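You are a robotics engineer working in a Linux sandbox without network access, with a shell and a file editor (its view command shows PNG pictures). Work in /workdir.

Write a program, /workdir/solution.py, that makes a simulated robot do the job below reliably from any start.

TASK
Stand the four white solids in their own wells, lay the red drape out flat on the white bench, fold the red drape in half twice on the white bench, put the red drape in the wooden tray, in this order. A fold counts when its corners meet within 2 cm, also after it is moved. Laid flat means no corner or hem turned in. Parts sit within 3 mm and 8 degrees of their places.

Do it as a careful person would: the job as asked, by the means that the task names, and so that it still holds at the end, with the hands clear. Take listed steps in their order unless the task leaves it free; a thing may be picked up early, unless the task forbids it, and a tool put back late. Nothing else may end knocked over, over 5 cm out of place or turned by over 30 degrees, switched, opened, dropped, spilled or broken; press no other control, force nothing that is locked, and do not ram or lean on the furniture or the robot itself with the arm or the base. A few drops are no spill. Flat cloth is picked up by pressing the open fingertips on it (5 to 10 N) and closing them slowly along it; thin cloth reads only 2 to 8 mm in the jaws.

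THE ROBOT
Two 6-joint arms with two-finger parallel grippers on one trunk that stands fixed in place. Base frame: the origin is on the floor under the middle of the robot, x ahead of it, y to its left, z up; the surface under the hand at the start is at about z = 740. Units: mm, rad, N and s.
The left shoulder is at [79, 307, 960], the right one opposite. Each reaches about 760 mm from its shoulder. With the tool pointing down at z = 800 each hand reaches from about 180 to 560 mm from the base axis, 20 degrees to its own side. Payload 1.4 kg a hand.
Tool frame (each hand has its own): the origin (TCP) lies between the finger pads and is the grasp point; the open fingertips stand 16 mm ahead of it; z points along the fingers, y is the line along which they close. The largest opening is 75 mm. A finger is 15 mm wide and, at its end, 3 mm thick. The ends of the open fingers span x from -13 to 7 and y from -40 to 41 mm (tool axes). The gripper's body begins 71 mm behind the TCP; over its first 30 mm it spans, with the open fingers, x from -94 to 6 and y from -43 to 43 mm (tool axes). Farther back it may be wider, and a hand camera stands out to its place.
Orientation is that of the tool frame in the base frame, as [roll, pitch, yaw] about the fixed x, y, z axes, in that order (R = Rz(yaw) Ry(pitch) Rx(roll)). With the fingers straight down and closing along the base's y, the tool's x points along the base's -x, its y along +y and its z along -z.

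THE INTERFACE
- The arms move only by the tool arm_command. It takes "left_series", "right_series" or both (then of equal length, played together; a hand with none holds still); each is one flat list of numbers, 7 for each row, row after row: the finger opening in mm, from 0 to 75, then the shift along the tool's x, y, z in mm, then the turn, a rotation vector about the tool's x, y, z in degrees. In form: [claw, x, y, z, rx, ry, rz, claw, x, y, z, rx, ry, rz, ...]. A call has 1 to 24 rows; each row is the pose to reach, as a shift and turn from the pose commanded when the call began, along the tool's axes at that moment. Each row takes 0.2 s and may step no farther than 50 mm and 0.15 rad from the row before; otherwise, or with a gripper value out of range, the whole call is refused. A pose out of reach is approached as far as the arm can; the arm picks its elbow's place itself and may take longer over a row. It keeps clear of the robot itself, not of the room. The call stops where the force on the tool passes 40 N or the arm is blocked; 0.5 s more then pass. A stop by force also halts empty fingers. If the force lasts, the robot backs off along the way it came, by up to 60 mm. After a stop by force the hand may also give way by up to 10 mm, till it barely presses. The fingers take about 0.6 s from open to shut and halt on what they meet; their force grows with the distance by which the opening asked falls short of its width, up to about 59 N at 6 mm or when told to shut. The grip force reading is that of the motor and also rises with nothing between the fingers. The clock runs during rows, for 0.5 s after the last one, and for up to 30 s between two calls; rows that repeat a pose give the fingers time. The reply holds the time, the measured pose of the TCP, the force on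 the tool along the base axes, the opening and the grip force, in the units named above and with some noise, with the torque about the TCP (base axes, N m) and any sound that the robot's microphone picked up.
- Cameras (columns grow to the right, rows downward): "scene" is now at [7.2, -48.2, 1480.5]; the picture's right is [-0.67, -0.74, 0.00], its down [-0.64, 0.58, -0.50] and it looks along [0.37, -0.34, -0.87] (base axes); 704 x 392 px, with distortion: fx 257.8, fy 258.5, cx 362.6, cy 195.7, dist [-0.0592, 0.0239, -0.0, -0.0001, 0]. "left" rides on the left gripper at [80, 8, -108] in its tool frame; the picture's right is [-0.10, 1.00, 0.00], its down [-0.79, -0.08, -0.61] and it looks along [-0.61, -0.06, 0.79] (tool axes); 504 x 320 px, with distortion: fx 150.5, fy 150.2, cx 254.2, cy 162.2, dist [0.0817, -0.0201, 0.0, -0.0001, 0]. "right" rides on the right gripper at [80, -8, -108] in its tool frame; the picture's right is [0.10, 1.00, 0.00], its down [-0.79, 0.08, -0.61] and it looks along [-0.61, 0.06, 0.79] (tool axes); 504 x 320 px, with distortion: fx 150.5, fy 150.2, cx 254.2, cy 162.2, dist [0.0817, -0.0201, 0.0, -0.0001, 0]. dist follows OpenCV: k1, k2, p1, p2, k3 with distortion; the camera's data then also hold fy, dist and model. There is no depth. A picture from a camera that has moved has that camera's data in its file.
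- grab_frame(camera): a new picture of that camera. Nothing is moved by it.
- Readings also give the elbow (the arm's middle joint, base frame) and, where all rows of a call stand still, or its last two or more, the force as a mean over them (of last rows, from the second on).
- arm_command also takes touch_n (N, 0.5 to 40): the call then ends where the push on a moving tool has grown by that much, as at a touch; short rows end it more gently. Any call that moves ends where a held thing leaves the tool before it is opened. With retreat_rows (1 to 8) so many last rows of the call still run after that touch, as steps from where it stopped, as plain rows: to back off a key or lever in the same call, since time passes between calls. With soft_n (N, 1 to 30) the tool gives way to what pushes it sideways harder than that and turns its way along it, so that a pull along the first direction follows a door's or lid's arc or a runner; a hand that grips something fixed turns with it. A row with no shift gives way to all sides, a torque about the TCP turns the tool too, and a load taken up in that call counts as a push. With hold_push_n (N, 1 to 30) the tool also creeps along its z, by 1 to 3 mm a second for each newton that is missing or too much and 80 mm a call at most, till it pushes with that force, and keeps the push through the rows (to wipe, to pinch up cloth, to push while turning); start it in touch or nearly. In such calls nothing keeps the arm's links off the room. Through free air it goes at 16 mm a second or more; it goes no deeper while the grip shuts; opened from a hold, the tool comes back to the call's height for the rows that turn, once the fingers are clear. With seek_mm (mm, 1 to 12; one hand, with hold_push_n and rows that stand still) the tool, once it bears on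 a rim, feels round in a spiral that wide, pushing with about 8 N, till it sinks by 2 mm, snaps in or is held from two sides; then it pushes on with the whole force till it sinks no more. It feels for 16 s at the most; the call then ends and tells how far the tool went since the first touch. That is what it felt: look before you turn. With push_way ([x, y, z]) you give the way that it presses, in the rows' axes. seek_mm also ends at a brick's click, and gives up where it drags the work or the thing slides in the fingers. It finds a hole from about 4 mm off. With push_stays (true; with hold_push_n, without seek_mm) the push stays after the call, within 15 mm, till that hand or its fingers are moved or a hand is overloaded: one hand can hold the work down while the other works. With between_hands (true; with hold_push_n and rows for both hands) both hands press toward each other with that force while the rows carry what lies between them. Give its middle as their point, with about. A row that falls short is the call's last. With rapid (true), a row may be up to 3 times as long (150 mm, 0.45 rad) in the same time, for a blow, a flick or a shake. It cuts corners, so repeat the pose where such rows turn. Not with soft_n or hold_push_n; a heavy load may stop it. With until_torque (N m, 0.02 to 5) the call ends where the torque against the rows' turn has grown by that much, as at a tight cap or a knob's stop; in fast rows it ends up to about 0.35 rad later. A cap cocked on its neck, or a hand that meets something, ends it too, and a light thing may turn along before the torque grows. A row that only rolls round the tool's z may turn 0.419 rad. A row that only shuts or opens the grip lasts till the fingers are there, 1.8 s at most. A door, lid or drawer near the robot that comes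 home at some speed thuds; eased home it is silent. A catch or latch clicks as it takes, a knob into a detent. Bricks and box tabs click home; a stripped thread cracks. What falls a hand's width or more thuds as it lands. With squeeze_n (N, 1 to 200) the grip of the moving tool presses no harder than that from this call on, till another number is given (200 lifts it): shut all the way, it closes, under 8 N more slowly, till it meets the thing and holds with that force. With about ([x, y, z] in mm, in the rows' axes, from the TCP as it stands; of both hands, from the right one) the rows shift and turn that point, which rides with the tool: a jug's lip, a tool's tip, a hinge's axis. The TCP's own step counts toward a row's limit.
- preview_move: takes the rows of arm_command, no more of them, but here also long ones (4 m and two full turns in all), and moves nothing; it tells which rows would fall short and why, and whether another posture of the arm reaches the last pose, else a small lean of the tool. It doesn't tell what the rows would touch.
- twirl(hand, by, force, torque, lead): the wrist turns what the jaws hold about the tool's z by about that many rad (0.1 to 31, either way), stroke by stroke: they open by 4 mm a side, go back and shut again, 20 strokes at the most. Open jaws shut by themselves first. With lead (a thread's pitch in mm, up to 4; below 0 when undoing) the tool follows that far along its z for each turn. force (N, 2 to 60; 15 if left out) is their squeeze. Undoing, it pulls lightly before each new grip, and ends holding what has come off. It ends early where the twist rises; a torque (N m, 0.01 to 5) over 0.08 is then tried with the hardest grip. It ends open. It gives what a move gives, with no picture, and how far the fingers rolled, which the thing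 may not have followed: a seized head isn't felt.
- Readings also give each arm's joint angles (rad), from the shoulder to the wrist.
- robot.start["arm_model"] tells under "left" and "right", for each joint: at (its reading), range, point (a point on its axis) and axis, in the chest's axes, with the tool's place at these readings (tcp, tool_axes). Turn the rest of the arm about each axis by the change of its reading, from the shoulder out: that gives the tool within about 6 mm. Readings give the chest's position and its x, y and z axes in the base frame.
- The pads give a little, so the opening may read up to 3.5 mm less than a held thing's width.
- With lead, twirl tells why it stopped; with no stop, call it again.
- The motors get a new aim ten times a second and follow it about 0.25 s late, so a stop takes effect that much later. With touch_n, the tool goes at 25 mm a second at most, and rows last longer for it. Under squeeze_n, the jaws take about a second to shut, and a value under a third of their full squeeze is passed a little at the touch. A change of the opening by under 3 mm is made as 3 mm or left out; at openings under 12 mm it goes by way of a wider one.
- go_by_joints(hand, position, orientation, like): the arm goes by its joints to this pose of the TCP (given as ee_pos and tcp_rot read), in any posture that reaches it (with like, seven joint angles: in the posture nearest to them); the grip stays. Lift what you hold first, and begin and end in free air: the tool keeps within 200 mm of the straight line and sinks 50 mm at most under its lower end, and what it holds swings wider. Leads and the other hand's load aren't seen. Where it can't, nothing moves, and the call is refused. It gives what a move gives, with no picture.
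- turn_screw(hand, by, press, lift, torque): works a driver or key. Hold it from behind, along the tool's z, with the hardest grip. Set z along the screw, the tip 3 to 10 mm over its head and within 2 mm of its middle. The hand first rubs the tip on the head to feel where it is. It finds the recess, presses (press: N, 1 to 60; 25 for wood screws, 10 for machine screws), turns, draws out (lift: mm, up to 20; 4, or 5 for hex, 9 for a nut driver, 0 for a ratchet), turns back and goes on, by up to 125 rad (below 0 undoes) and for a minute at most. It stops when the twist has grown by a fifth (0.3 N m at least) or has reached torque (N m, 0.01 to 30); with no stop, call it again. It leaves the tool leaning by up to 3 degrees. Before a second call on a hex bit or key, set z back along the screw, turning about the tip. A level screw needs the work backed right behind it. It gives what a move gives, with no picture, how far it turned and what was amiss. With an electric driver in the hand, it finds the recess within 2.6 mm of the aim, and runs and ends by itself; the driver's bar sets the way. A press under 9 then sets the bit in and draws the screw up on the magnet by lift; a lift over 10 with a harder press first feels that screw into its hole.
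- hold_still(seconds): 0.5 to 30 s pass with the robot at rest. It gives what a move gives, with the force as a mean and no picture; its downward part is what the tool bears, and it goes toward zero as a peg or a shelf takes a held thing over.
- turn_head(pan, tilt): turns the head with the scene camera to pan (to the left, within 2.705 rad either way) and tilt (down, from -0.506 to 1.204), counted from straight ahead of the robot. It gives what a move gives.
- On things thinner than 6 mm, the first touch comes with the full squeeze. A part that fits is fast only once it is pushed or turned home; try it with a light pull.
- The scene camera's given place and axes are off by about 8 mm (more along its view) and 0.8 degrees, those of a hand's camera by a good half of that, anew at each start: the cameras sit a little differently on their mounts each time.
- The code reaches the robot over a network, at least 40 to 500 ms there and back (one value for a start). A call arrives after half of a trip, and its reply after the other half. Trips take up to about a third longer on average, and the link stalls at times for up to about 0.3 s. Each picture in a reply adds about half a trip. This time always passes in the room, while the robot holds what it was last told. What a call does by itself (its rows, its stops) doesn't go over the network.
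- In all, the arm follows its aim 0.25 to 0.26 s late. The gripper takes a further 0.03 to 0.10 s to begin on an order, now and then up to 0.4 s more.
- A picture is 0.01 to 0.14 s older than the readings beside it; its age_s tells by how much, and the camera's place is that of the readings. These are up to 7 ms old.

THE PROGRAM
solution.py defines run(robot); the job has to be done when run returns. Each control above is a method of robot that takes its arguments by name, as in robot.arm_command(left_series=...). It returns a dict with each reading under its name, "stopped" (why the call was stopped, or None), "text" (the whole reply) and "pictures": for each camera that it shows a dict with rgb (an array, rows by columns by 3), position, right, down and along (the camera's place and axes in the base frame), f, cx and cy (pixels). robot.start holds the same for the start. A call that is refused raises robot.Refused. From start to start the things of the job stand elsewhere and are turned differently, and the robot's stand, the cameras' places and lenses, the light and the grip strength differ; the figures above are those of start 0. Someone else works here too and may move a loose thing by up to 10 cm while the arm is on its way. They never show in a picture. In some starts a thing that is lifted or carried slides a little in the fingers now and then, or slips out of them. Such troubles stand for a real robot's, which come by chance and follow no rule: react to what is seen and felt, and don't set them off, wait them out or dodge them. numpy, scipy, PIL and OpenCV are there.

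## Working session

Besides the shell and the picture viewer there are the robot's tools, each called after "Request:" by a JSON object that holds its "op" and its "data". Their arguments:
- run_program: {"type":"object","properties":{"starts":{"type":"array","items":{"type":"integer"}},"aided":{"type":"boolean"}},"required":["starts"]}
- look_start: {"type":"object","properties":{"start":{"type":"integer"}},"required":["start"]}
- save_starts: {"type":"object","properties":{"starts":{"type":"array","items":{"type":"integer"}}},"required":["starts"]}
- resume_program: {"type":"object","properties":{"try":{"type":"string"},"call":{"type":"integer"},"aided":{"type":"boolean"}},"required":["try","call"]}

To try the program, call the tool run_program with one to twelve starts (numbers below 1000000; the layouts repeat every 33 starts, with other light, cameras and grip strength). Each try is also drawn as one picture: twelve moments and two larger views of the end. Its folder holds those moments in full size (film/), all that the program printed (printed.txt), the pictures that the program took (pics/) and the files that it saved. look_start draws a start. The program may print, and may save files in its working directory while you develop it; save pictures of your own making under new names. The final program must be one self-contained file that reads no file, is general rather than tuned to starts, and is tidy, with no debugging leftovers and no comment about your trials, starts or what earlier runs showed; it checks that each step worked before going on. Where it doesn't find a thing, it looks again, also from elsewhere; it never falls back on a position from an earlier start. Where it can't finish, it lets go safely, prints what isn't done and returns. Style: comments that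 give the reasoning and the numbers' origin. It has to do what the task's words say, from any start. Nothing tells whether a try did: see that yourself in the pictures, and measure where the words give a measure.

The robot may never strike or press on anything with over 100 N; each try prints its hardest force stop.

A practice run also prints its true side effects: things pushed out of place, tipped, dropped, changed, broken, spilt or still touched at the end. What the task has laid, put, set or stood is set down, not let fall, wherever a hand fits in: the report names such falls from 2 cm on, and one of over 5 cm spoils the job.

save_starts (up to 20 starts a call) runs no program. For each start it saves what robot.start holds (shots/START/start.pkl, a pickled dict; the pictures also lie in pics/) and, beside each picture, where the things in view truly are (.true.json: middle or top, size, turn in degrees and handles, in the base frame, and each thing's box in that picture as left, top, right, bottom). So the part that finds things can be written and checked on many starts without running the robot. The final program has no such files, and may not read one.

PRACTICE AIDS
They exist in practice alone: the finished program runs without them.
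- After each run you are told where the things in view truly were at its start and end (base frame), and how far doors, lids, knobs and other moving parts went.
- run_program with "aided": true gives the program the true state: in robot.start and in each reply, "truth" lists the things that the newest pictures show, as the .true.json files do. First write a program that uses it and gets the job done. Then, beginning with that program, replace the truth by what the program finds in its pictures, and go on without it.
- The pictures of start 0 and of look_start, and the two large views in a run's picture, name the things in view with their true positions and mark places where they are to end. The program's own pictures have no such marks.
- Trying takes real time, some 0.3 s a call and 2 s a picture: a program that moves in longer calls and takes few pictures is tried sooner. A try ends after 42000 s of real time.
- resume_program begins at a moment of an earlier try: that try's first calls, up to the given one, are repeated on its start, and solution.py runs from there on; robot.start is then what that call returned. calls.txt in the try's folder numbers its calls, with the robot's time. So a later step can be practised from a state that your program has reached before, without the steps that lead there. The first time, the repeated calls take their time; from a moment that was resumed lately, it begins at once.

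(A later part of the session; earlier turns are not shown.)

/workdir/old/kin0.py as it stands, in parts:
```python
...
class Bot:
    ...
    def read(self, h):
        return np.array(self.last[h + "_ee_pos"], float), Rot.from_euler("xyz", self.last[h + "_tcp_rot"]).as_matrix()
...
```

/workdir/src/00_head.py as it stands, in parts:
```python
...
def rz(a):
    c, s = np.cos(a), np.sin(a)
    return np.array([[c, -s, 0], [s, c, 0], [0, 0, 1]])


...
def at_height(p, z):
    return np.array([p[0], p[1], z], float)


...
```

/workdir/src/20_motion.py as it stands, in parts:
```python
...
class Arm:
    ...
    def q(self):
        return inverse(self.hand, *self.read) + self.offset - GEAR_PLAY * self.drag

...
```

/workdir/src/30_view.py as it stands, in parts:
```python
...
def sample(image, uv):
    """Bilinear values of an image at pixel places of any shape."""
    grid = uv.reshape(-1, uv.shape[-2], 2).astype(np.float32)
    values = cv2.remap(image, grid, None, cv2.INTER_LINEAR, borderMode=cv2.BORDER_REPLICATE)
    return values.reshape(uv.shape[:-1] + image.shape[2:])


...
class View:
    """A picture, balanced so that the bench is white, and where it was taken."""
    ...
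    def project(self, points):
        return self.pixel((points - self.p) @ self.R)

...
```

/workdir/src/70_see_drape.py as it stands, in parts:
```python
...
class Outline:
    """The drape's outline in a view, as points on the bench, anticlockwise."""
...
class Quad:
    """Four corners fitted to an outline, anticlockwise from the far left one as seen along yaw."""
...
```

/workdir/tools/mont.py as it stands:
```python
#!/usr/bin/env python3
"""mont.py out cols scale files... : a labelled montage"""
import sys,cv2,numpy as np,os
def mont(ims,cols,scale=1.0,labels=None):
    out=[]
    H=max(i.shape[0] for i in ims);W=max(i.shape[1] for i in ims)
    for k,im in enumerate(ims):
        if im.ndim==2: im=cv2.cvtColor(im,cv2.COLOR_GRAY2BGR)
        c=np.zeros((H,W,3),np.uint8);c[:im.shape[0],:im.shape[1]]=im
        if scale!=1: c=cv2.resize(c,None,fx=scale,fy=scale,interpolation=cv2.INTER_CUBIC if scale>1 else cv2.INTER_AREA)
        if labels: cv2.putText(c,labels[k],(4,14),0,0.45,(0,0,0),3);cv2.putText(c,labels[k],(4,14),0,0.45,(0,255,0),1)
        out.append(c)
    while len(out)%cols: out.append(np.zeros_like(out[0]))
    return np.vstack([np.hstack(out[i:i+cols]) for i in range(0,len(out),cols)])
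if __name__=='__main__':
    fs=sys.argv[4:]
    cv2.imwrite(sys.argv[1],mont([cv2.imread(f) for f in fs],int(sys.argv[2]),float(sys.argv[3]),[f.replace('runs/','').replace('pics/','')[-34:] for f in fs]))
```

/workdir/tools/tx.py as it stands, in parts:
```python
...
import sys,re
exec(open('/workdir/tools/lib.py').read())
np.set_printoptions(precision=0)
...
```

```bash
cd /workdir; cat > tools/stages.py <<'E'
"""Top views (contrast) of the last attempt's stages in clean runs."""
import sys, os
exec(open('/workdir/tools/lib.py').read())
_p = print
def print(*a): pass
class Cam:
    arm = None; name = "scene"
    def corrected(self, p, R): return p, R
def load(p):
    d = json.load(open(p[:-4] + ".json")); d["rgb"] = cv2.imread(p)[..., ::-1]
    return View(Cam(), d)
def top(v, c, size, px, z=745, yaw=0):
    s = np.linspace(size / 2, -size / 2, px); g = np.dstack(np.meshgrid(s, s, indexing="ij") + [np.zeros((px, px))]) if False else np.dstack([*np.meshgrid(s, s, indexing="ij"), np.zeros((px, px))])
    P = at_height(c, z) + g @ rz(yaw).T
    im = cv2.remap(v.colour, v.project(P).astype(np.float32), None, cv2.INTER_CUBIC)
    gr = im.mean(2); red = sample(np.uint8(v.red), v.project(P)) > 0
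    m = np.median(gr[red]) if red.any() else .3
    out = np.clip(128 + 128 * np.log(np.maximum(gr, .01) / m) / 0.45, 0, 255).astype(np.uint8)
    return cv2.cvtColor(out, cv2.COLOR_GRAY2BGR)
if __name__ == "__main__":
    rows = []
    for spec in sys.argv[2:]:
        run, s, calls = spec.split(":"); row = []
        for c in calls.split(","):
            v = load("runs/%s_start%s/pics/%03d_scene.png" % (run, s, int(c))); o = Outline(v); q = Quad(o, 0.2)
            t = top(v, q.p, 1.15 * np.ptp(o.points[:, :2], axis=0).max(), int(sys.argv[1]))
            cv2.putText(t, "%s %s" % (s, c), (4, 16), 0, .5, (0, 0, 255), 1); row.append(t)
        rows.append(np.hstack(row))
    cv2.imwrite("v/stages.png", np.vstack(rows))
E
python3 tools/stages.py 330 176:212:1159,1196,1212,1253,1283,1301 176:214:1453,1489,1505,1543,1573,1591 176:216:1343,1381,1397,1438,1470,1487 176:220:423,465,480,520,551,569
```

```text
(no output)
```

View /workdir/v/stages.png

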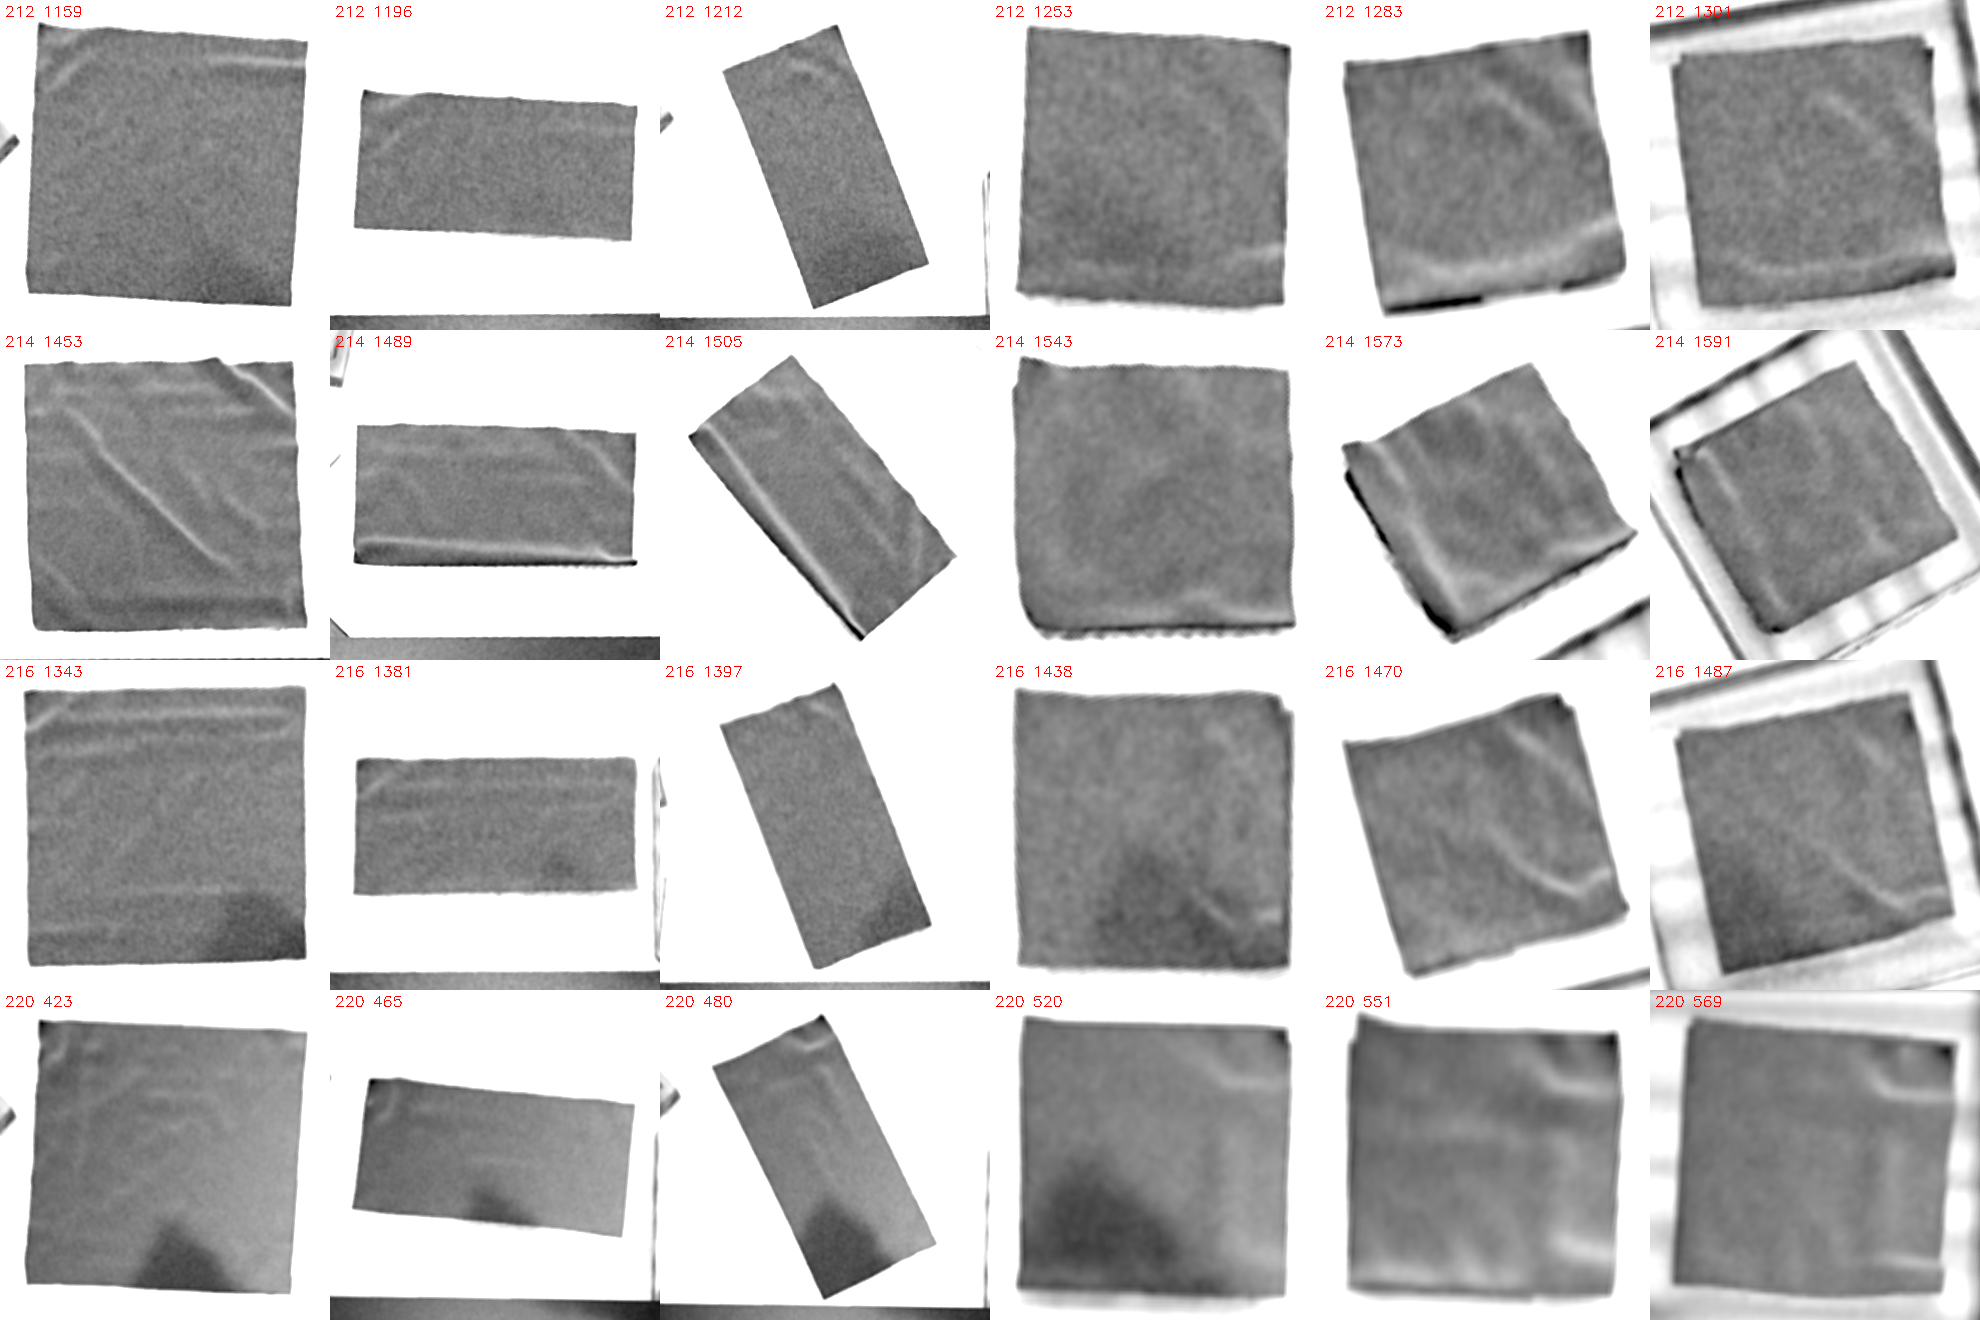

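```bash
cd /workdir; for d in runs/167_start*; do echo $d; grep -E "^CORNER|dabbed|skimmed|RESULT (end|fold)" $d/log.txt | cut -c1-150 | awk '/^CORNER 0/{hold=$0; next} {if(hold!="" && /skimmed/){print hold}; hold=""; print}'; done | head -170
```

```text
runs/167_start132
CORNER 0 right [612. -96.] lean 35 turn 22 slant 0.81 blunt 4.2 off [-5.  1.] own 0 z 1 sides 388 370 in -0.7 call 207
   skimmed [ 2.7 -0.8 -0.2] 4.0
   dabbed [ 1.5  0.1 -1.2] 4.4
CORNER 1 right [612. -96.] lean 35 turn 22 slant 0.76 blunt 2.8 off [-2.  1.] own 0 z 1 sides 389 372 in 0.0 call 215
CORNER 0 right [221. -99.] lean -20 turn 0 slant 0.13 blunt 4.2 off [-1.  1.] own 1 z 10 sides 391 389 in 3.9 call 218
   skimmed [ 4.7  3.6 -0.3] 6.3
   dabbed [ 3.5  5.6 -0.7] 3.9
CORNER 1 right [221. -99.] lean -20 turn 0 slant 0.13 blunt 2.1 off [-1.  0.] own 1 z 9 sides 392 390 in 1.8 call 226
RESULT fold1 [24. 33.] z [ 1.  1.  5. 28.] top 28.0 open 0.51 call 269 real 1529
RESULT fold2 55 z [2. 1. 1. 1.] top 21.0 open 0.26 call 322 real 1957
RESULT fold2 5 z [9. 7. 6. 6.] top 24.0 open 0.26 call 371 real 2265
RESULT end 5 z [9. 7. 6. 6.] top 24.0 open 0.26 call 371 real 2265
runs/167_start133
CORNER 0 left [675. 341.] lean 35 turn 45 slant 1.09 blunt 11.3 off [5. 2.] own 1 z 9 sides 367 372 in 43.0 call 424
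   skimmed [-0.3  0.  -3.6] 5.8
   dabbed [3.5 2.2 0.5] 1.2
CORNER 1 left [675. 341.] lean 35 turn 45 slant 1.04 blunt -4.9 off [ 7. -2.] own 1 z 25 sides 379 382 in 25.1 call 432
RESULT fold1 [ 7. 33.] z [ 3. 26.  1.  1.] top 26.0 open 0.51 call 483 real 3435
RESULT fold2 130 z [ 1. 25.  1.  1.] top 32.0 open 0.3 call 538 real 3770
runs/167_start136
CORNER 0 right [625. -43.] lean 40 turn 22 slant 0.93 blunt 9.2 off [ 6. -0.] own 0 z 1 sides 387 384 in 9.0 call 229
   skimmed [ 2.   0.4 -0.9] 3.8
   dabbed [-1.5  1.7 -3.2] 5.1
CORNER 1 right [625. -43.] lean 40 turn 22 slant 0.91 blunt 9.2 off [7. 2.] own 0 z 1 sides 387 384 in 11.1 call 237
   skimmed [ 1.1  0.5 -2.5] 4.4
   dabbed [ 0.3  0.9 -2.7] 4.6
CORNER 2 right [625. -43.] lean 40 turn 22 slant 0.92 blunt 9.9 off [7. 4.] own 0 z 1 sides 388 385 in 11.7 call 245
CORNER 0 right [625. -53.] lean 40 turn 22 slant 0.93 blunt 3.5 off [-3. -0.] own 1 z 1 sides 386 389 in 2.3 call 333
   skimmed [2.3 0.9 0.5] 3.3
   dabbed [ 0.8  2.5 -2. ] 3.0
CORNER 1 right [625. -53.] lean 40 turn 22 slant 0.88 blunt 4.2 off [-2.  1.] own 1 z 1 sides 386 389 in 3.7 call 341
CORNER 0 right [ 236. -115.] lean -20 turn 0 slant 0.14 blunt 3.5 off [-1. -1.] own 0 z 6 sides 389 385 in 3.1 call 344
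   skimmed [1.1 0.  0.4] 6.4
   dabbed [-0.   2.6 -2.6] 3.9
CORNER 1 right [ 236. -115.] lean -20 turn 0 slant 0.13 blunt 2.1 off [ 0. -2.] own 0 z 6 sides 390 385 in 0.9 call 352
CORNER 0 right [ 689. -439.] lean 45 turn -45 slant 1.56 blunt 4.2 off [2. 3.] own 2 z 1 sides 385 386 in 4.8 call 358
   skimmed [ 0.9  1.4 -0.6] 5.5
   dabbed [-0.6  0.3 -1.2] 6.2
CORNER 1 right [ 689. -439.] lean 45 turn -45 slant 1.49 blunt 3.5 off [4. 3.] own 2 z 1 sides 385 386 in 6.2 call 366
RESULT fold1 [2. 3.] z [1. 3. 1. 1.] top 11.0 open 0.51 call 404 real 2334
RESULT fold2 10 z [2. 6. 1. 2.] top 16.0 open 0.27 call 457 real 2627
RESULT fold2 10 z [ 8. 11.  6.  6.] top 19.0 open 0.26 call 514 real 2931
RESULT end 10 z [ 8. 11.  6.  6.] top 19.0 open 0.26 call 514 real 2931
runs/167_start139
CORNER 0 right [604. -25.] lean 35 turn 45 slant 1.26 blunt -4.2 off [ 6. -1.] own 1 z 10 sides 390 388 in 7.8 call 251
   skimmed [ 0.5  0.4 -0.4] 4.8
   dabbed [-3.1 -0.3 -3.3] 8.0
CORNER 1 right [604. -25.] lean 35 turn 45 slant 1.24 blunt 0.0 off [4. 0.] own 1 z 8 sides 388 385 in 10.7 call 259
RESULT fold1 [ 3. 10.] z [ 3. 13.  3.  1.] top 14.0 open 0.5 call 309 real 1935
RESULT fold2 169 z [18. 10.  1.  1.] top 31.0 open 0.3 call 365 real 2343
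runs/167_start140
CORNER 0 left [668. 325.] lean 35 turn 45 slant 1.10 blunt 2.1 off [2. 3.] own 0 z 1 sides 390 391 in 4.7 call 190
   skimmed [-0.1  0.3 -1. ] 5.4
   dabbed [2.3 2.8 1.7] 1.8
CORNER 1 left [668. 325.] lean 35 turn 45 slant 1.06 blunt 1.4 off [3. 3.] own 0 z 1 sides 393 393 in 2.5 call 198
CORNER 0 right [637. -70.] lean 35 turn 0 slant 0.16 blunt 3.5 off [7. 3.] own 3 z 2 sides 393 391 in 4.1 call 210
   skimmed [-0.8 -1.6 -2. ] 4.8
   dabbed [ 0.9 -2.8 -1. ] 2.8
CORNER 1 right [637. -70.] lean 35 turn 0 slant 0.13 blunt 2.8 off [9. 6.] own 3 z 2 sides 393 392 in 2.7 call 218
RESULT fold1 [8. 9.] z [2. 1. 1. 4.] top 15.0 open 0.5 call 255 real 1561
RESULT fold2 142 z [3. 1. 1. 1.] top 32.0 open 0.29 call 307 real 1975
CORNER 0 left [641. 310.] lean 35 turn 22 slant 0.62 blunt -0.7 off [ 2. -0.] own 2 z 7 sides 386 383 in 3.0 call 507
   skimmed [-0.5  0.2 -1.4] 5.8
   dabbed [2.9 2.8 1.5] 1.3
CORNER 1 left [641. 310.] lean 35 turn 22 slant 0.58 blunt -2.8 off [ 3. -0.] own 2 z 8 sides 388 385 in 0.7 call 515
CORNER 0 right [582. -77.] lean 25 turn 0 slant 0.13 blunt 11.3 off [ 8. -2.] own 1 z 11 sides 385 377 in 15.3 call 527
   skimmed [-2.1 -1.2 -1.4] 5.8
   dabbed [-0.5 -2.  -0.5] 4.1
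CORNER 1 right [582. -77.] lean 25 turn 0 slant 0.10 blunt 5.7 off [9. 1.] own 1 z 8 sides 388 383 in 6.3 call 534
RESULT fold1 [10. 12.] z [ 1. 12. 10.  1.] top 12.0 open 0.51 call 576 real 3610
RESULT fold2 19 z [ 2.  1. 11.  1.] top 17.0 open 0.25 call 630 real 3949
RESULT fold2 15 z [ 7.  6. 20.  7.] top 22.0 open 0.26 call 681 real 4197
RESULT end 15 z [ 7.  6. 20.  7.] top 22.0 open 0.26 call 681 real 4197
runs/167_start141
CORNER 0 right [ 633. -110.] lean 35 turn 0 slant 0.07 blunt 8.5 off [9. 3.] own 3 z 1 sides 393 386 in 4.5 call 248
   skimmed [ 0.3 -1.3  0.4] 4.3
   dabbed [ 2.3 -2.7  2.8] 1.8
CORNER 1 right [ 633. -110.] lean 35 turn 0 slant 0.05 blunt 7.1 off [10.  4.] own 3 z 1 sides 393 388 in 3.1 call 256
   skimmed [0.4 0.7 1.5] 5.7
   dabbed [ 2.8 -1.8  2.8] 2.1
CORNER 2 right [ 633. -110.] lean 35 turn 0 slant 0.04 blunt 2.8 off [14.  2.] own 3 z 1 sides 396 391 in 2.4 call 263
RESULT fold1 [4. 7.] z [3. 1. 1. 1.] top 10.0 open 0.51 call 300 real 1801
RESULT fold2 68 z [1. 1. 1. 1.] top 18.0 open 0.26 call 352 real 2210
RESULT fold2 24 z [9. 6. 6. 6.] top 24.0 open 0.26 call 402 real 2483
RESULT end 24 z [9. 6. 6. 6.] top 24.0 open 0.26 call 402 real 2483
runs/167_start143
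CORNER 0 left [656. 364.] lean 40 turn 22 slant 0.82 blunt 13.4 off [-5.  5.] own 1 z 1 sides 371 370 in 27.7 call 227
   skimmed [ 1.2  0.2 -1.2] 4.5
   dabbed [-2.   1.1 -1.8] 6.4
CORNER 1 left [656. 364.] lean 40 turn 22 slant 0.72 blunt 12.7 off [-7.  3.] own 1 z 1 sides 371 370 in 24.8 call 235
   skimmed [ 1.6 -0.1 -2.3] 4.4
   dabbed [-0.8  0.8 -1.8] 5.6
CORNER 2 left [656. 364.] lean 40 turn 22 slant 0.74 blunt 12.0 off [-7.  1.] own 1 z 1 sides 371 367 in 25.7 call 243
CORNER 0 left [653. 390.] lean 40 turn 22 slant 0.82 blunt 1.4 off [-1.  1.] own 0 z 4 sides 389 389 in 3.5 call 330
   skimmed [-0.6 -0.9 -1.1] 6.6
   dabbed [ 1.5  1.4 -0.7] 3.5
CORNER 1 left [653. 390.] lean 40 turn 22 slant 0.76 blunt 1.4 off [-1.  1.] own 0 z 3 sides 390 390 in 0.6 call 338
CORNER 0 left [258. 410.] lean -10 turn -22 slant -0.05 blunt 7.1 off [-0. -2.] own 1 z 9 sides 383 390 in 10.3 call 341
   skimmed [-0.8 -1.2  1. ] 5.8
   dabbed [-2.2  0.7  1.6] 3.3
CORNER 1 left [258. 410.] lean -10 turn -22 slant -0.05 blunt 5.7 off [-1. -2.] own 1 z 9 sides 383 392 in 9.6 call 349
CORNER 0 left [627.   1.] lean 45 turn -45 slant 1.67 blunt 4.2 off [ 2. -2.] own 3 z 1 sides 390 389 in 0.7 call 355
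   skimmed [ 7.7 -2.9  6. ] -2.1
   dabbed [ 4.5 -2.3 -0.4] 0.6
CORNER 1 left [627.   1.] lean 45 turn -45 slant 1.95 blunt 3.5 off [15. -4.] own 3 z 1 sides 390 390 in 10.0 call 363
RESULT fold1 [ 3. 12.] z [12.  1.  4.  5.] top 14.0 open 0.51 call 401 real 2639
RESULT fold2 20 z [12.  2.  1.  1.] top 17.0 open 0.26 call 460 real 3017
RESULT fold2 12 z [18.  7.  6.  6.] top 22.0 open 0.26 call 508 real 3233
RESULT end 12 z [18.  7.  6.  6.] top 22.0 open 0.26 call 508 real 3233
runs/167_start146
CORNER 0 left [652. 243.] lean 29 turn 22 slant 0.60 blunt 0.7 off [3. 3.] own 1 z 1 sides 390 386 in 4.1 call 149
   skimmed [ 0.2 -1.2 -2.1] 6.2
   dabbed [ 4.3  1.6 -0.2] 1.0
CORNER 1 left [652. 243.] lean 29 turn 22 slant 0.56 blunt -0.7 off [3. 1.] own 1 z 1 sides 392 387 in 0.6 call 157
RESULT fold1 [5. 5.] z [2. 3. 2. 1.] top 11.0 open 0.5 call 206 real 1148
RESULT fold2 180 z [30.  1.  1.  1.] top 41.0 open 0.3 call 258 real 1597
CORNER 0 left [668. 260.] lean 35 turn 22 slant 0.74 blunt 2.1 off [2. 3.] own 0 z 1 sides 392 395 in 5.1 call 391
   skimmed [ 1.8 -0.9 -0.6] 4.6
   dabbed [3.4 1.3 0.1] 1.9
CORNER 1 left [668. 260.] lean 35 turn 22 slant 0.63 blunt 1.4 off [ 4. -0.] own 0 z 1 sides 393 395 in 3.7 call 399
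RESULT fold1 [10. 16.] z [ 1. 16.  1.  1.] top 16.0 open 0.51 call 448 real 2920
RESULT fold2 31 z [2. 0. 1. 1.] top 22.0 open 0.25 call 503 real 3298
RESULT fold2 4 z [8. 6. 7. 7.] top 27.0 open 0.26 call 552 real 3513
RESULT end 4 z [8. 6. 7. 7.] top 27.0 open 0.26 call 552 real 3513
runs/167_start149
runs/167_start156
CORNER 0 right [ 596. -125.] lean 29 turn 22 slant 0.64 blunt 8.5 off [3. 1.] own 1 z 12 sides 376 375 in 13.8 call 260
   skimmed [-1.5 -0.6 -3.5] 6.9
   dabbed [0.6 1.8 0.4] 3.6
CORNER 1 right [ 596. -125.] lean 29 turn 22 slant 0.64 blunt 0.7 off [3. 3.] own 1 z 10 sides 384 382 in 4.0 call 268
CORNER 0 right [ 638. -502.] lean 35 turn -67 slant 1.48 blunt -2.1 off [ 7. -2.] own 0 z 3 sides 382 391 in 5.0 call 277
   skimmed [ 1.   0.5 -2.2] 5.0
   dabbed [ 3.6 -1.7  1. ] 1.4
CORNER 1 right [ 638. -502.] lean 35 turn -67 slant 1.40 blunt -1.4 off [ 7. -4.] own 0 z 2 sides 384 393 in 2.8 call 285
RESULT fold1 [ 8. 19.] z [ 2. 12.  2.  1.] top 16.0 open 0.5 call 323 real 1830
RESULT fold2 240 z [ 1. 11.  2.  1.] top 47.0 open 0.34 call 376 real 2180
CORNER 0 right [ 601. -125.] lean 29 turn 22 slant 0.67 blunt 5.7 off [5. 2.] own 3 z 6 sides 386 380 in 6.6 call 704
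   skimmed [-0.3 -0.6 -0.4] 6.1
   dabbed [-2.9  0.4 -0.7] 7.2
CORNER 1 right [ 601. -125.] lean 29 turn 22 slant 0.62 blunt 4.2 off [1. 3.] own 3 z 5 sides 385 382 in 4.2 call 712
CORNER 0 right [ 251. -547.] lean 0 turn 0 slant 0.05 blunt 5.7 off [ 2. -2.] own 1 z 13 sides 385 385 in 9.0 call 718
   skimmed [ 0.   0.7 -0.9] 6.1
   dabbed [-0.9 -0.6  1.1] 4.5
CORNER 1 right [ 251. -547.] lean 0 turn 0 slant 0.07 blunt 3.5 off [ 0. -1.] own 1 z 11 sides 388 387 in 6.9 call 726
CORNER 0 right [ 642. -498.] lean 35 turn -67 slant 1.48 blunt 1.4 off [ 1. -5.] own 2 z 1 sides 382 388 in 4.5 call 729
   skimmed [-0.6  1.4 -3.6] 6.9
   dabbed [ 1.9 -0.8  0.9] 3.4
CORNER 1 right [ 642. -498.] lean 35 turn -67 slant 1.44 blunt 1.4 off [-0. -6.] own 2 z 1 sides 383 388 in 3.1 call 737
RESULT fold1 [ 8. 25.] z [1. 0. 2. 6.] top 14.0 open 0.51 call 775 real 4494
runs/167_start159
CORNER 0 left [676. 373.] lean 35 turn 22 slant 0.62 blunt 2.8 off [7. 5.] own 0 z 1 sides 390 391 in 7.1 call 245
   skimmed [-1.3 -1.  -1.9] 7.2
   dabbed [ 3.3  1.5 -2.4] 1.9
CORNER 1 left [676. 373.] lean 35 turn 22 slant 0.62 blunt 3.5 off [12.  3.] own 0 z 1 sides 391 391 in 8.4 call 253
CORNER 0 left [288. 412.] lean 20 turn 22 slant 0.37 blunt 0.7 off [-0. -2.] own 1 z 8 sides 391 391 in 2.2 call 256
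   skimmed [ 0.3 -0.9 -0.2] 6.5
   dabbed [-11.8  -3.9  -4.8] 0.6
CORNER 1 left [288. 412.] lean 20 turn 22 slant 0.37 blunt 0.7 off [ 1. -2.] own 1 z 8 sides 391 391 in 1.5 call 264
CORNER 0 right [637. -17.] lean 40 turn 0 slant 0.10 blunt 6.4 off [20.  7.] own 3 z 1 sides 391 386 in 6.6 call 273
   skimmed [0.2 2.7 1.4] 7.5
   dabbed [9.  3.4 4.3] 2.4
CORNER 1 right [637. -17.] lean 40 turn 0 slant 0.06 blunt 3.5 off [ 18. -23.] own 3 z 1 sides 392 389 in -2.9 call 280
RESULT fold1 [3. 5.] z [4. 1. 3. 4.] top 15.0 open 0.5 call 317 real 2180
RESULT fold2 14 z [7. 2. 1. 1.] top 16.0 open 0.26 call 373 real 2541
RESULT fold2 8 z [14.  7.  7.  6.] top 21.0 open 0.26 call 421 real 2784
RESULT end 8 z [14.  7.  7.  6.] top 21.0 open 0.26 call 421 real 2784
runs/167_start163
RESULT fold1 [5. 6.] z [4. 1. 2. 3.] top 11.0 open 0.51 call 251 real 1721
RESULT fold2 21 z [6. 2. 1. 1.] top 23.0 open 0.27 call 308 real 2217
```

```bash
cd /workdir; python3 - <<'E'
import cv2, numpy as np
L = "220:401_left 220:409_left 212:1123_left 212:1131_left 212:1138_left 216:1305_left 216:1313_left 216:1320_left 220:525_right 220:556_right 216:1443_right 216:1475_right 212:1257_right 212:1288_right 214:1547_right 214:1578_right".split()
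T=[]
for l in L:
    s,n=l.split(":"); im=cv2.imread("runs/176_start%s/pics/%s.png"%(s,n)); cv2.putText(im,l,(4,16),0,.5,(0,255,0),1); T.append(im)
cv2.imwrite("v/h.png",np.vstack([np.hstack(T[i:i+4]) for i in range(0,16,4)]))
E
```

```text
(no output)
```

View /workdir/v/h.png

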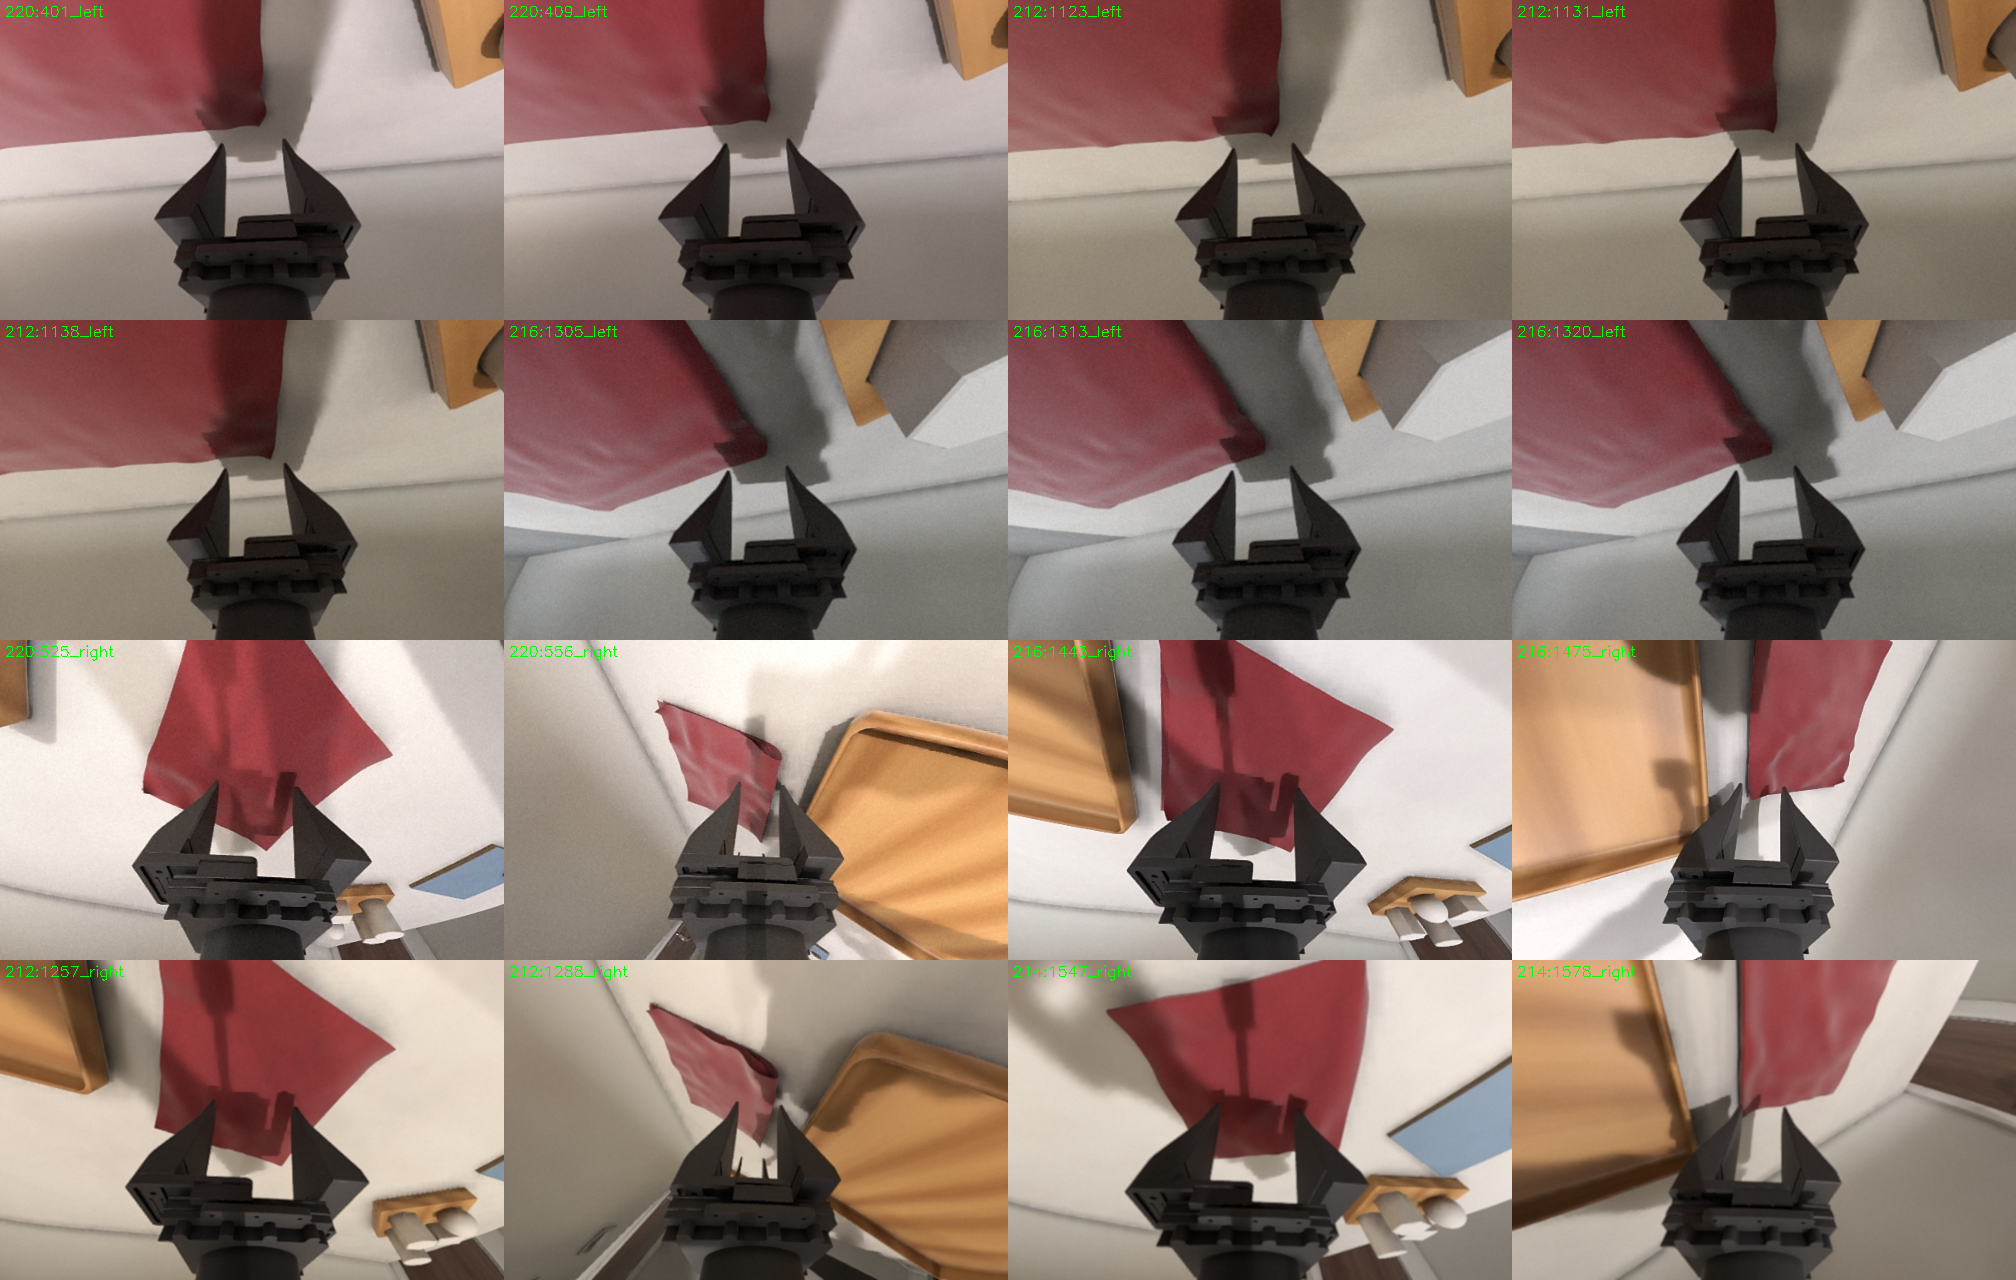

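```bash
cd /workdir; sed -n 1,135p src/50_cell.py; sed -n 1,117p src/40_calib.py; sed -n 515,535p runs/176_start220/calls.txt | cut -c1-200; head -3 runs/176_start220/calls.txt | cut -c1-300; cat tools/dry2.py | head -60
```

```text
# ------------------------------------------------------------------- survey

LEANS = sorted(np.radians(np.arange(-55, 56, 5)), key=abs)
EASY = 0.25  # the least ease at which a grip is tried


def find_bench(views, middle, yaws):
    """The bench's top, searched for round a guess of its middle."""
    cells = np.mgrid[-90:91:5, -210:211:5, 0:1].reshape(3, -1).T
    best = -np.inf, None
    for yaw in yaws:
        bench, shifts = BENCH.at(at_height(middle, BENCH.p[2]), rz(yaw)), cells @ rz(yaw).T
        scores = solid_score(bench, views, shifts=shifts, blur=1.2)
        if scores.max() > best[0]:
            best = scores.max(), bench.at(bench.p + shifts[scores.argmax()])
    return fit_solid(best[1], views, spread=(15, 15, 0, 0, 0, 0.05), reaches=(2, 2))


def find_furnishing(view):
    """The holder, the tray and the board in a scene view; None for what it doesn't show."""
    wood, bare = (from_above(view, m, HOLDER.p[2]) for m in (view.wood, view.white & (view.grey > 0.45)))
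    holder, holder_seen = find_square(HOLDER, wood - bare, bare - 2 * wood)
    wood[holder.gap(MAP + holder.p * UP) < 30] = 0
    tray, tray_seen = find_square(TRAY, wood - bare / 2, -wood)
    blue = from_above(view, view.blue, BOARD.p[2])
    board, board_seen = find_square(BOARD, blue, -blue)
    # The robot may hide most of the tray, and the solids half of the board.
    return (holder if holder_seen > 0.5 else None, tray if tray_seen > 0.04 else None,
            board if board_seen > 0.15 else None)


def find_heap(view):
    """A box round the drape, as an obstacle; None if the view doesn't show it."""
    red = np.uint8(from_above(view, view.red, BENCH_Z + 15) > 0.5)
    count, labels, stats, _ = cv2.connectedComponentsWithStats(cv2.morphologyEx(red, cv2.MORPH_OPEN, disc(3)))
    if count < 2:
        return None
    cells = MAP[labels == 1 + stats[1:, cv2.CC_STAT_AREA].argmax()]
    middle, (across, length), angle = cv2.minAreaRect(cells[:, :2].copy())
    # Its skirts are low, so the box is a little smaller than its outline.
    box = Prism("drape", 4, 0.85 * across, 65.0, top=65.0, length=0.85 * length)
    return box.at(at_height(middle, box.rest_z), rz(np.radians(angle)))


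def room_round(thing, others):
    """The least gap, seen from above, between a thing and the others; below zero where they overlap."""
    def beyond(a, b):
        return (((b.place(b.corners) - a.p) @ a.R @ a.faces.T).min(0) - a.depths).max()

    return min(max(beyond(thing, other), beyond(other, thing)) for other in others)


def spread_out(arm, poses, count):
    """So many of the poses, as unlike in their joint angles as can be, in a short order."""
    joints = np.array([arm.joints(*pose) for pose in poses]).reshape(-1, 6)
    weighted = joints * [1.5, 1, 1, 1, 1, 0.7]
    chosen = [0][:len(poses)]
    while len(chosen) < min(count, len(poses)):
        chosen.append(norm(weighted[:, None] - weighted[chosen]).min(1).argmax())
    return [poses[i] for i in sorted(chosen, key=lambda i: joints[i, 5], reverse=arm.aim[5] > 0)]


class Handle:
    """A grip on the holder or the tray: the fingertips' place and the hand's yaw in the thing's axes."""

    def __init__(self, point, yaw, width):
        self.point, self.yaw, self.width, self.opening = point, yaw, width, width + 24

    def pose(self, thing, lean):
        R = tool_turn(thing.yaw + self.yaw, lean)
        # At any lean, the middle of what dips in lies 4 to 5 mm ahead of the TCP.
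        return thing.place(self.point) - TIP * R[2, 2] * UP - 4.5 * level(thing.yaw + self.yaw), R


class Cell(Rig):
    """The robot with its cameras, and what it knows of the bench."""

    def __init__(self, robot):
        super().__init__(robot)
        self.cameras = {arm: Camera(arm.hand, robot.start, arm) for arm in self.arms}
        self.cameras[None] = Camera("scene", robot.start)
        self.holder = self.tray = self.board = self.bench = self.heap = None
        self.solids, self.seated, self.vacated = {}, set(), []
        self.homes = {}  # where the things stood that have been shifted out of the way
        self.first_glance = None
        self.chance = np.random.default_rng(0)

    def look(self, arm=None):
        """A view from an arm's hand, or from the head."""
        camera = self.cameras[arm]
        return View(camera, self.robot.grab_frame(camera=camera.name)["pictures"][camera.name])

    def wall_gap(self, centres, radii):
        """Clearance of balls from the bench's back edge, where the wall is."""
        return (self.bench.across / 2 - (centres - self.bench.p) @ self.bench.R[:, 0] - radii).min()

    def edge_gap(self, points):
        """How far points lie inside the bench's outline."""
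        return (self.bench.depths - (points - self.bench.p) @ self.bench.R @ self.bench.faces.T).min(-1)

    def nearest_arm(self, p):
        return min(self.arms, key=lambda arm: norm(p - arm.shoulder))

    def obstacles(self, but=None):
        things = [self.holder, self.tray, self.board, self.heap, *self.solids.values()]
        return [thing for thing in things if thing and (not but or thing.name != but.name)]

    def ease(self, arm, p, R, balls, obstacles):
        """The least margin of a pose and of the way up from it: 0 for none, near 1 for ample."""
        if R[2, 2] > -0.4 or norm(p - arm.shoulder) > 780:
            return -9.0
        margin = arm.leeway(p, R) / 0.2
        if margin > 0:
            centres, radii = p + balls[:, :3] @ R.T, balls[:, 3]
            # The farther back on the hand, the less exactly its place is known.
            ample = 6 + 0.08 * norm(balls[:, :3])
            margin = min(1.0, margin, arm.leeway(p + LIFT * UP, R) / 0.2, self.wall_gap(centres, radii) / 40,
                         ((centres[:, 2] - BENCH_Z - radii) / ample).min())
            for thing in obstacles:
                gap = ((thing.gap(centres) - radii) / ample).min()
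                margin = min(margin, 0.8 + gap / 5 if thing is self.heap else gap)  # the drape may be brushed
        # Of equals, take an upright hand with its wrist little rolled.
        return margin - 0.3 * (1 + R[2, 2]) - 0.02 * abs(arm.joints(p, R)[5])

    def viewpoints(self, arm, target, nearest, count):
        """Poses in free air that show target above the fingertips, from as near as the arm gets."""
        azimuth, poses = heading(target - arm.shoulder), []
        for distance in np.linspace(nearest, 480, 1500):
            lean, slant, roll, aside, more = self.chance.uniform(
                [-0.15, -0.45, -1.5, -0.2, 0], [0.75, 0.45, 1.5, 0.2, 70])
            R = rz(azimuth) @ ry(-lean) @ rx(slant) @ tool_turn(roll)
            p = target - R @ ((distance + more) * unit([-0.29, aside, 1]) + self.cameras[arm].mount[0])
            centres, radii = p + OPEN_HAND[:, :3] @ R.T, OPEN_HAND[:, 3]
            if ((centres[:, 2] - radii).min() > CLEAR_Z and self.wall_gap(centres, radii) > 90
                    and arm.leeway(p, R) > 0.1):
# --------------------------------------------------------------- calibration
# The joints read up to 3 degrees off and the cameras sit off their mounts.
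# Both are solved for together from the edges of the holder, the tray and the
# fingers, seen from several sides. The spreads are those of the specification.

ARM_SPREAD = np.array([*np.radians([0.4, 0.6, 0.5, 2.5, 2.0, 2.0]), 4, 3, 6, *np.radians([0.3, 0.6, 0.1])])
HAND_CAMERA_SPREAD = np.array([3.0, 3.0, 5.0, *np.radians([0.4] * 3)])
SCENE_CAMERA_SPREAD = np.array([5.0, 5.0, 9.0, *np.radians([0.7] * 3)])
PLACE_SPREAD = np.array([30.0, 30.0, 0.3])  # of a thing's x, y and yaw before it is fitted


class Match:
    """Edge points of a thing (of the fingers, for None) paired with edges in a view."""

    def __init__(self, view, thing, edges, contrast, reach, shift=0.0):
        self.view, self.thing = view, thing
        p, R = (thing.p, thing.R) if thing else view.tool
        points, along, out = edges @ R.T
        uv, normal = view.normals(p + points, along, out)
        uv += shift
        distance, strength = view.seek_edges(uv, normal, contrast, reach)
        found = uv + distance[:, None] * normal
        if thing is None:
            good = sample(view.grey, found - 2.5 * normal) < 0.42
        else:
            good = sample(view.open, found) > 0
            if contrast is LESS_WARM:
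                good &= sample(np.uint8(view.pale), found - 2.5 * normal) > 0
                good &= sample(np.uint8(view.wood | view.red), found + 3.5 * normal) == 0
            else:
                good &= sample(np.uint8(view.pale), found) > 0
        good &= strength > 0.02
        self.points, self.found, self.normal = edges[0][good], found[good], normal[good]

    def misses(self):
        """Pixels from each point to its edge."""
        p, R = (self.thing.p, self.thing.R) if self.thing else self.view.tool
        return ((self.view.project(p + self.points @ R.T) - self.found) * self.normal).sum(1)


def finger_edges(width):
    rows = []
    for i, count, out in ((0, 10, -1), (1, 2, -1), (3, 4, 1), (4, 10, 1)):
        side = FINGER[i + 1] - FINGER[i]
        rows += [(FINGER[i] + t * side + [0, width / 2, 0], unit(side), (0, out, 0))
                 for t in (np.arange(count) + 0.7) / (count + 0.4)]
    edges = np.array(rows).transpose(1, 0, 2)
    return np.hstack([edges, edges * [1, -1, 1]])


def wood_matches(view, thing, reach, shift=0.0):
    """Matches of a wooden thing's outline and, once it is nearly in place, of its wells."""
    matches = [Match(view, thing, thing.edges(view.p, True), LESS_WARM, reach, shift)]
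    if thing.name == HOLDER.name and reach <= 3:
        matches.append(Match(view, thing, WELL_RIMS, BRIGHTER, reach, shift))
    return matches


def outline_shift(view, thing, span=30):
    """The shift in pixels that lays a wooden thing's outline on the wood in a view."""
    points, along, out = thing.edges(view.p, True) @ thing.R.T
    uv, normal = view.normals(thing.p + points, along, out)
    shifts = np.mgrid[-span:span + 1:1.5, -span:span + 1:1.5].reshape(2, -1).T
    wood = cv2.GaussianBlur(np.float32(view.wood), (0, 0), 1.5)
    other = cv2.GaussianBlur(np.float32(view.open & ~view.wood & ~view.red), (0, 0), 1.5)
    moved = uv + shifts[:, None]
    score = (sample(wood, moved - 3 * normal) * sample(other, moved + 3 * normal)).mean(1)
    return shifts[np.argmax(score - 0.002 * norm(shifts))]


def adjust(matches, things, cameras, noise):
    """Fit the things' places and the errors of the cameras and their arms to the matches."""
    origins = [(thing.p, thing.R) for thing in things]
    unknowns = [(c, HAND_CAMERA_SPREAD if c.arm else SCENE_CAMERA_SPREAD) for c in cameras]
    unknowns += [(c.arm, ARM_SPREAD) for c in cameras if c.arm]
    cuts = np.cumsum([3 * len(things)] + [len(spread) for _, spread in unknowns])
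    views = {match.view for match in matches if match.view.camera in cameras}
    # The points of one match share their errors: together they count as 12 at most.
    weights = np.concatenate([np.full(len(m.points), min(1, (12 / max(len(m.points), 1)) ** 0.5))
                              for m in matches])

    def residuals(x):
        places, *errors = np.split(x, cuts)
        for (owner, spread), error in zip(unknowns, errors):
            owner.set_error(error * spread)
        for thing, (p, R), (dx, dy, turn) in zip(things, origins, places.reshape(-1, 3) * PLACE_SPREAD):
            thing.p, thing.R = p + [dx, dy, 0], R @ rz(turn)
        for view in views:
            view.locate()
        misses = np.concatenate([match.misses() for match in matches]) / noise
        return np.concatenate([weights * np.sign(misses) * np.sqrt(2 * np.log1p(misses ** 2 / 2)), x])

    start = np.concatenate([np.zeros(cuts[0])] + [owner.error / spread for owner, spread in unknowns])
    residuals(least_squares(residuals, start, ftol=1e-3).x)


def calibrate(views, things):
    """Solve for the errors of all cameras and arms and for the places of the wooden things."""
    cameras = list({view.camera.name: view.camera for view in views}.values())
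    hand_views = [view for view in views if view.camera.arm]

    def fingers(reach):
        return [Match(view, None, finger_edges(min(view.width, OPEN)), BRIGHTER, reach)
                for view in hand_views]

    for reach in (16, 8, 4):
        adjust(fingers(reach), [], cameras, reach / 6)
    near = [(view, thing) for view in views for thing in things
            if not view.camera.arm or norm(thing.p - view.p) < 520]
    for reach in (5, 6, 4, 3, 2, 2):
        matches = fingers(3)
        for view, thing in near:
            shift = outline_shift(view, thing) if reach == 5 and view.camera.arm else 0.0
            matches += wood_matches(view, thing, reach, shift)
        matches = [match for match in matches if len(match.points) >= 15]
        adjust(matches, things, cameras, 6.0 if reach == 5 else reach / 5)
    return matches
515 1012.0 s arm_command
516 1013.6 s arm_command
517 1015.4 s arm_command
518 1023.0 s arm_command
519 1024.4 s arm_command
520 1029.7 s arm_command
521 1031.3 s arm_command
522 1035.3 s arm_command
523 1040.7 s arm_command
524 1043.0 s arm_command
525 1043.1 s grab_frame
526 1043.3 s grab_frame
527 1056.4 s arm_command
528 1058.0 s arm_command
529 1058.0 s grab_frame
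530 1060.1 s arm_command
531 1061.0 s arm_command
532 1062.8 s arm_command
533 1064.6 s arm_command
534 1067.6 s arm_command
535 1068.6 s arm_command
1 5.4 s arm_command
2 6.4 s arm_command
3 6.5 s grab_frame
"""dry2.py run:start...: dry lays from all saved states, and the second fold"""
exec(open('/workdir/tools/dry.py').read().split("for run,call in")[0])
import traceback
for a in sys.argv[1:]:
    run='%s_start%s'%tuple(a.split(':'))
    for f in dict(spreads([run[:3]]))[run][::2]:
        try:
            c,s,v,T=state(run,f); dry(c,v); q=Quad(Outline(v),s.site.yaw); ch=s.choose; out=[]
            s.choose=lambda q:out.append(ch(q)) or out[0]
            t=time.time(); s.lay_anew(q); say(run,f[-14:-11],'ok',[type(g.pinch).__name__ for g in out[0][0]],out[0][2],'%.0fs'%(time.time()-t),flush=True)
        except Failed as e: say(run,f[-14:-11],'Failed',e)
        except Exception: say(traceback.format_exc())
    for f in sorted(glob.glob('/workdir/runs/%s/dbg_*_folded.pkl'%run))[:1]:
        c,s,v,T=state(run,f); dry(c,v); F=Folding(s.hands,s.site); t=time.time()
        try: F.second()
        except Failed as e: say(run,'second',e,'%.0fs'%(time.time()-t))
```

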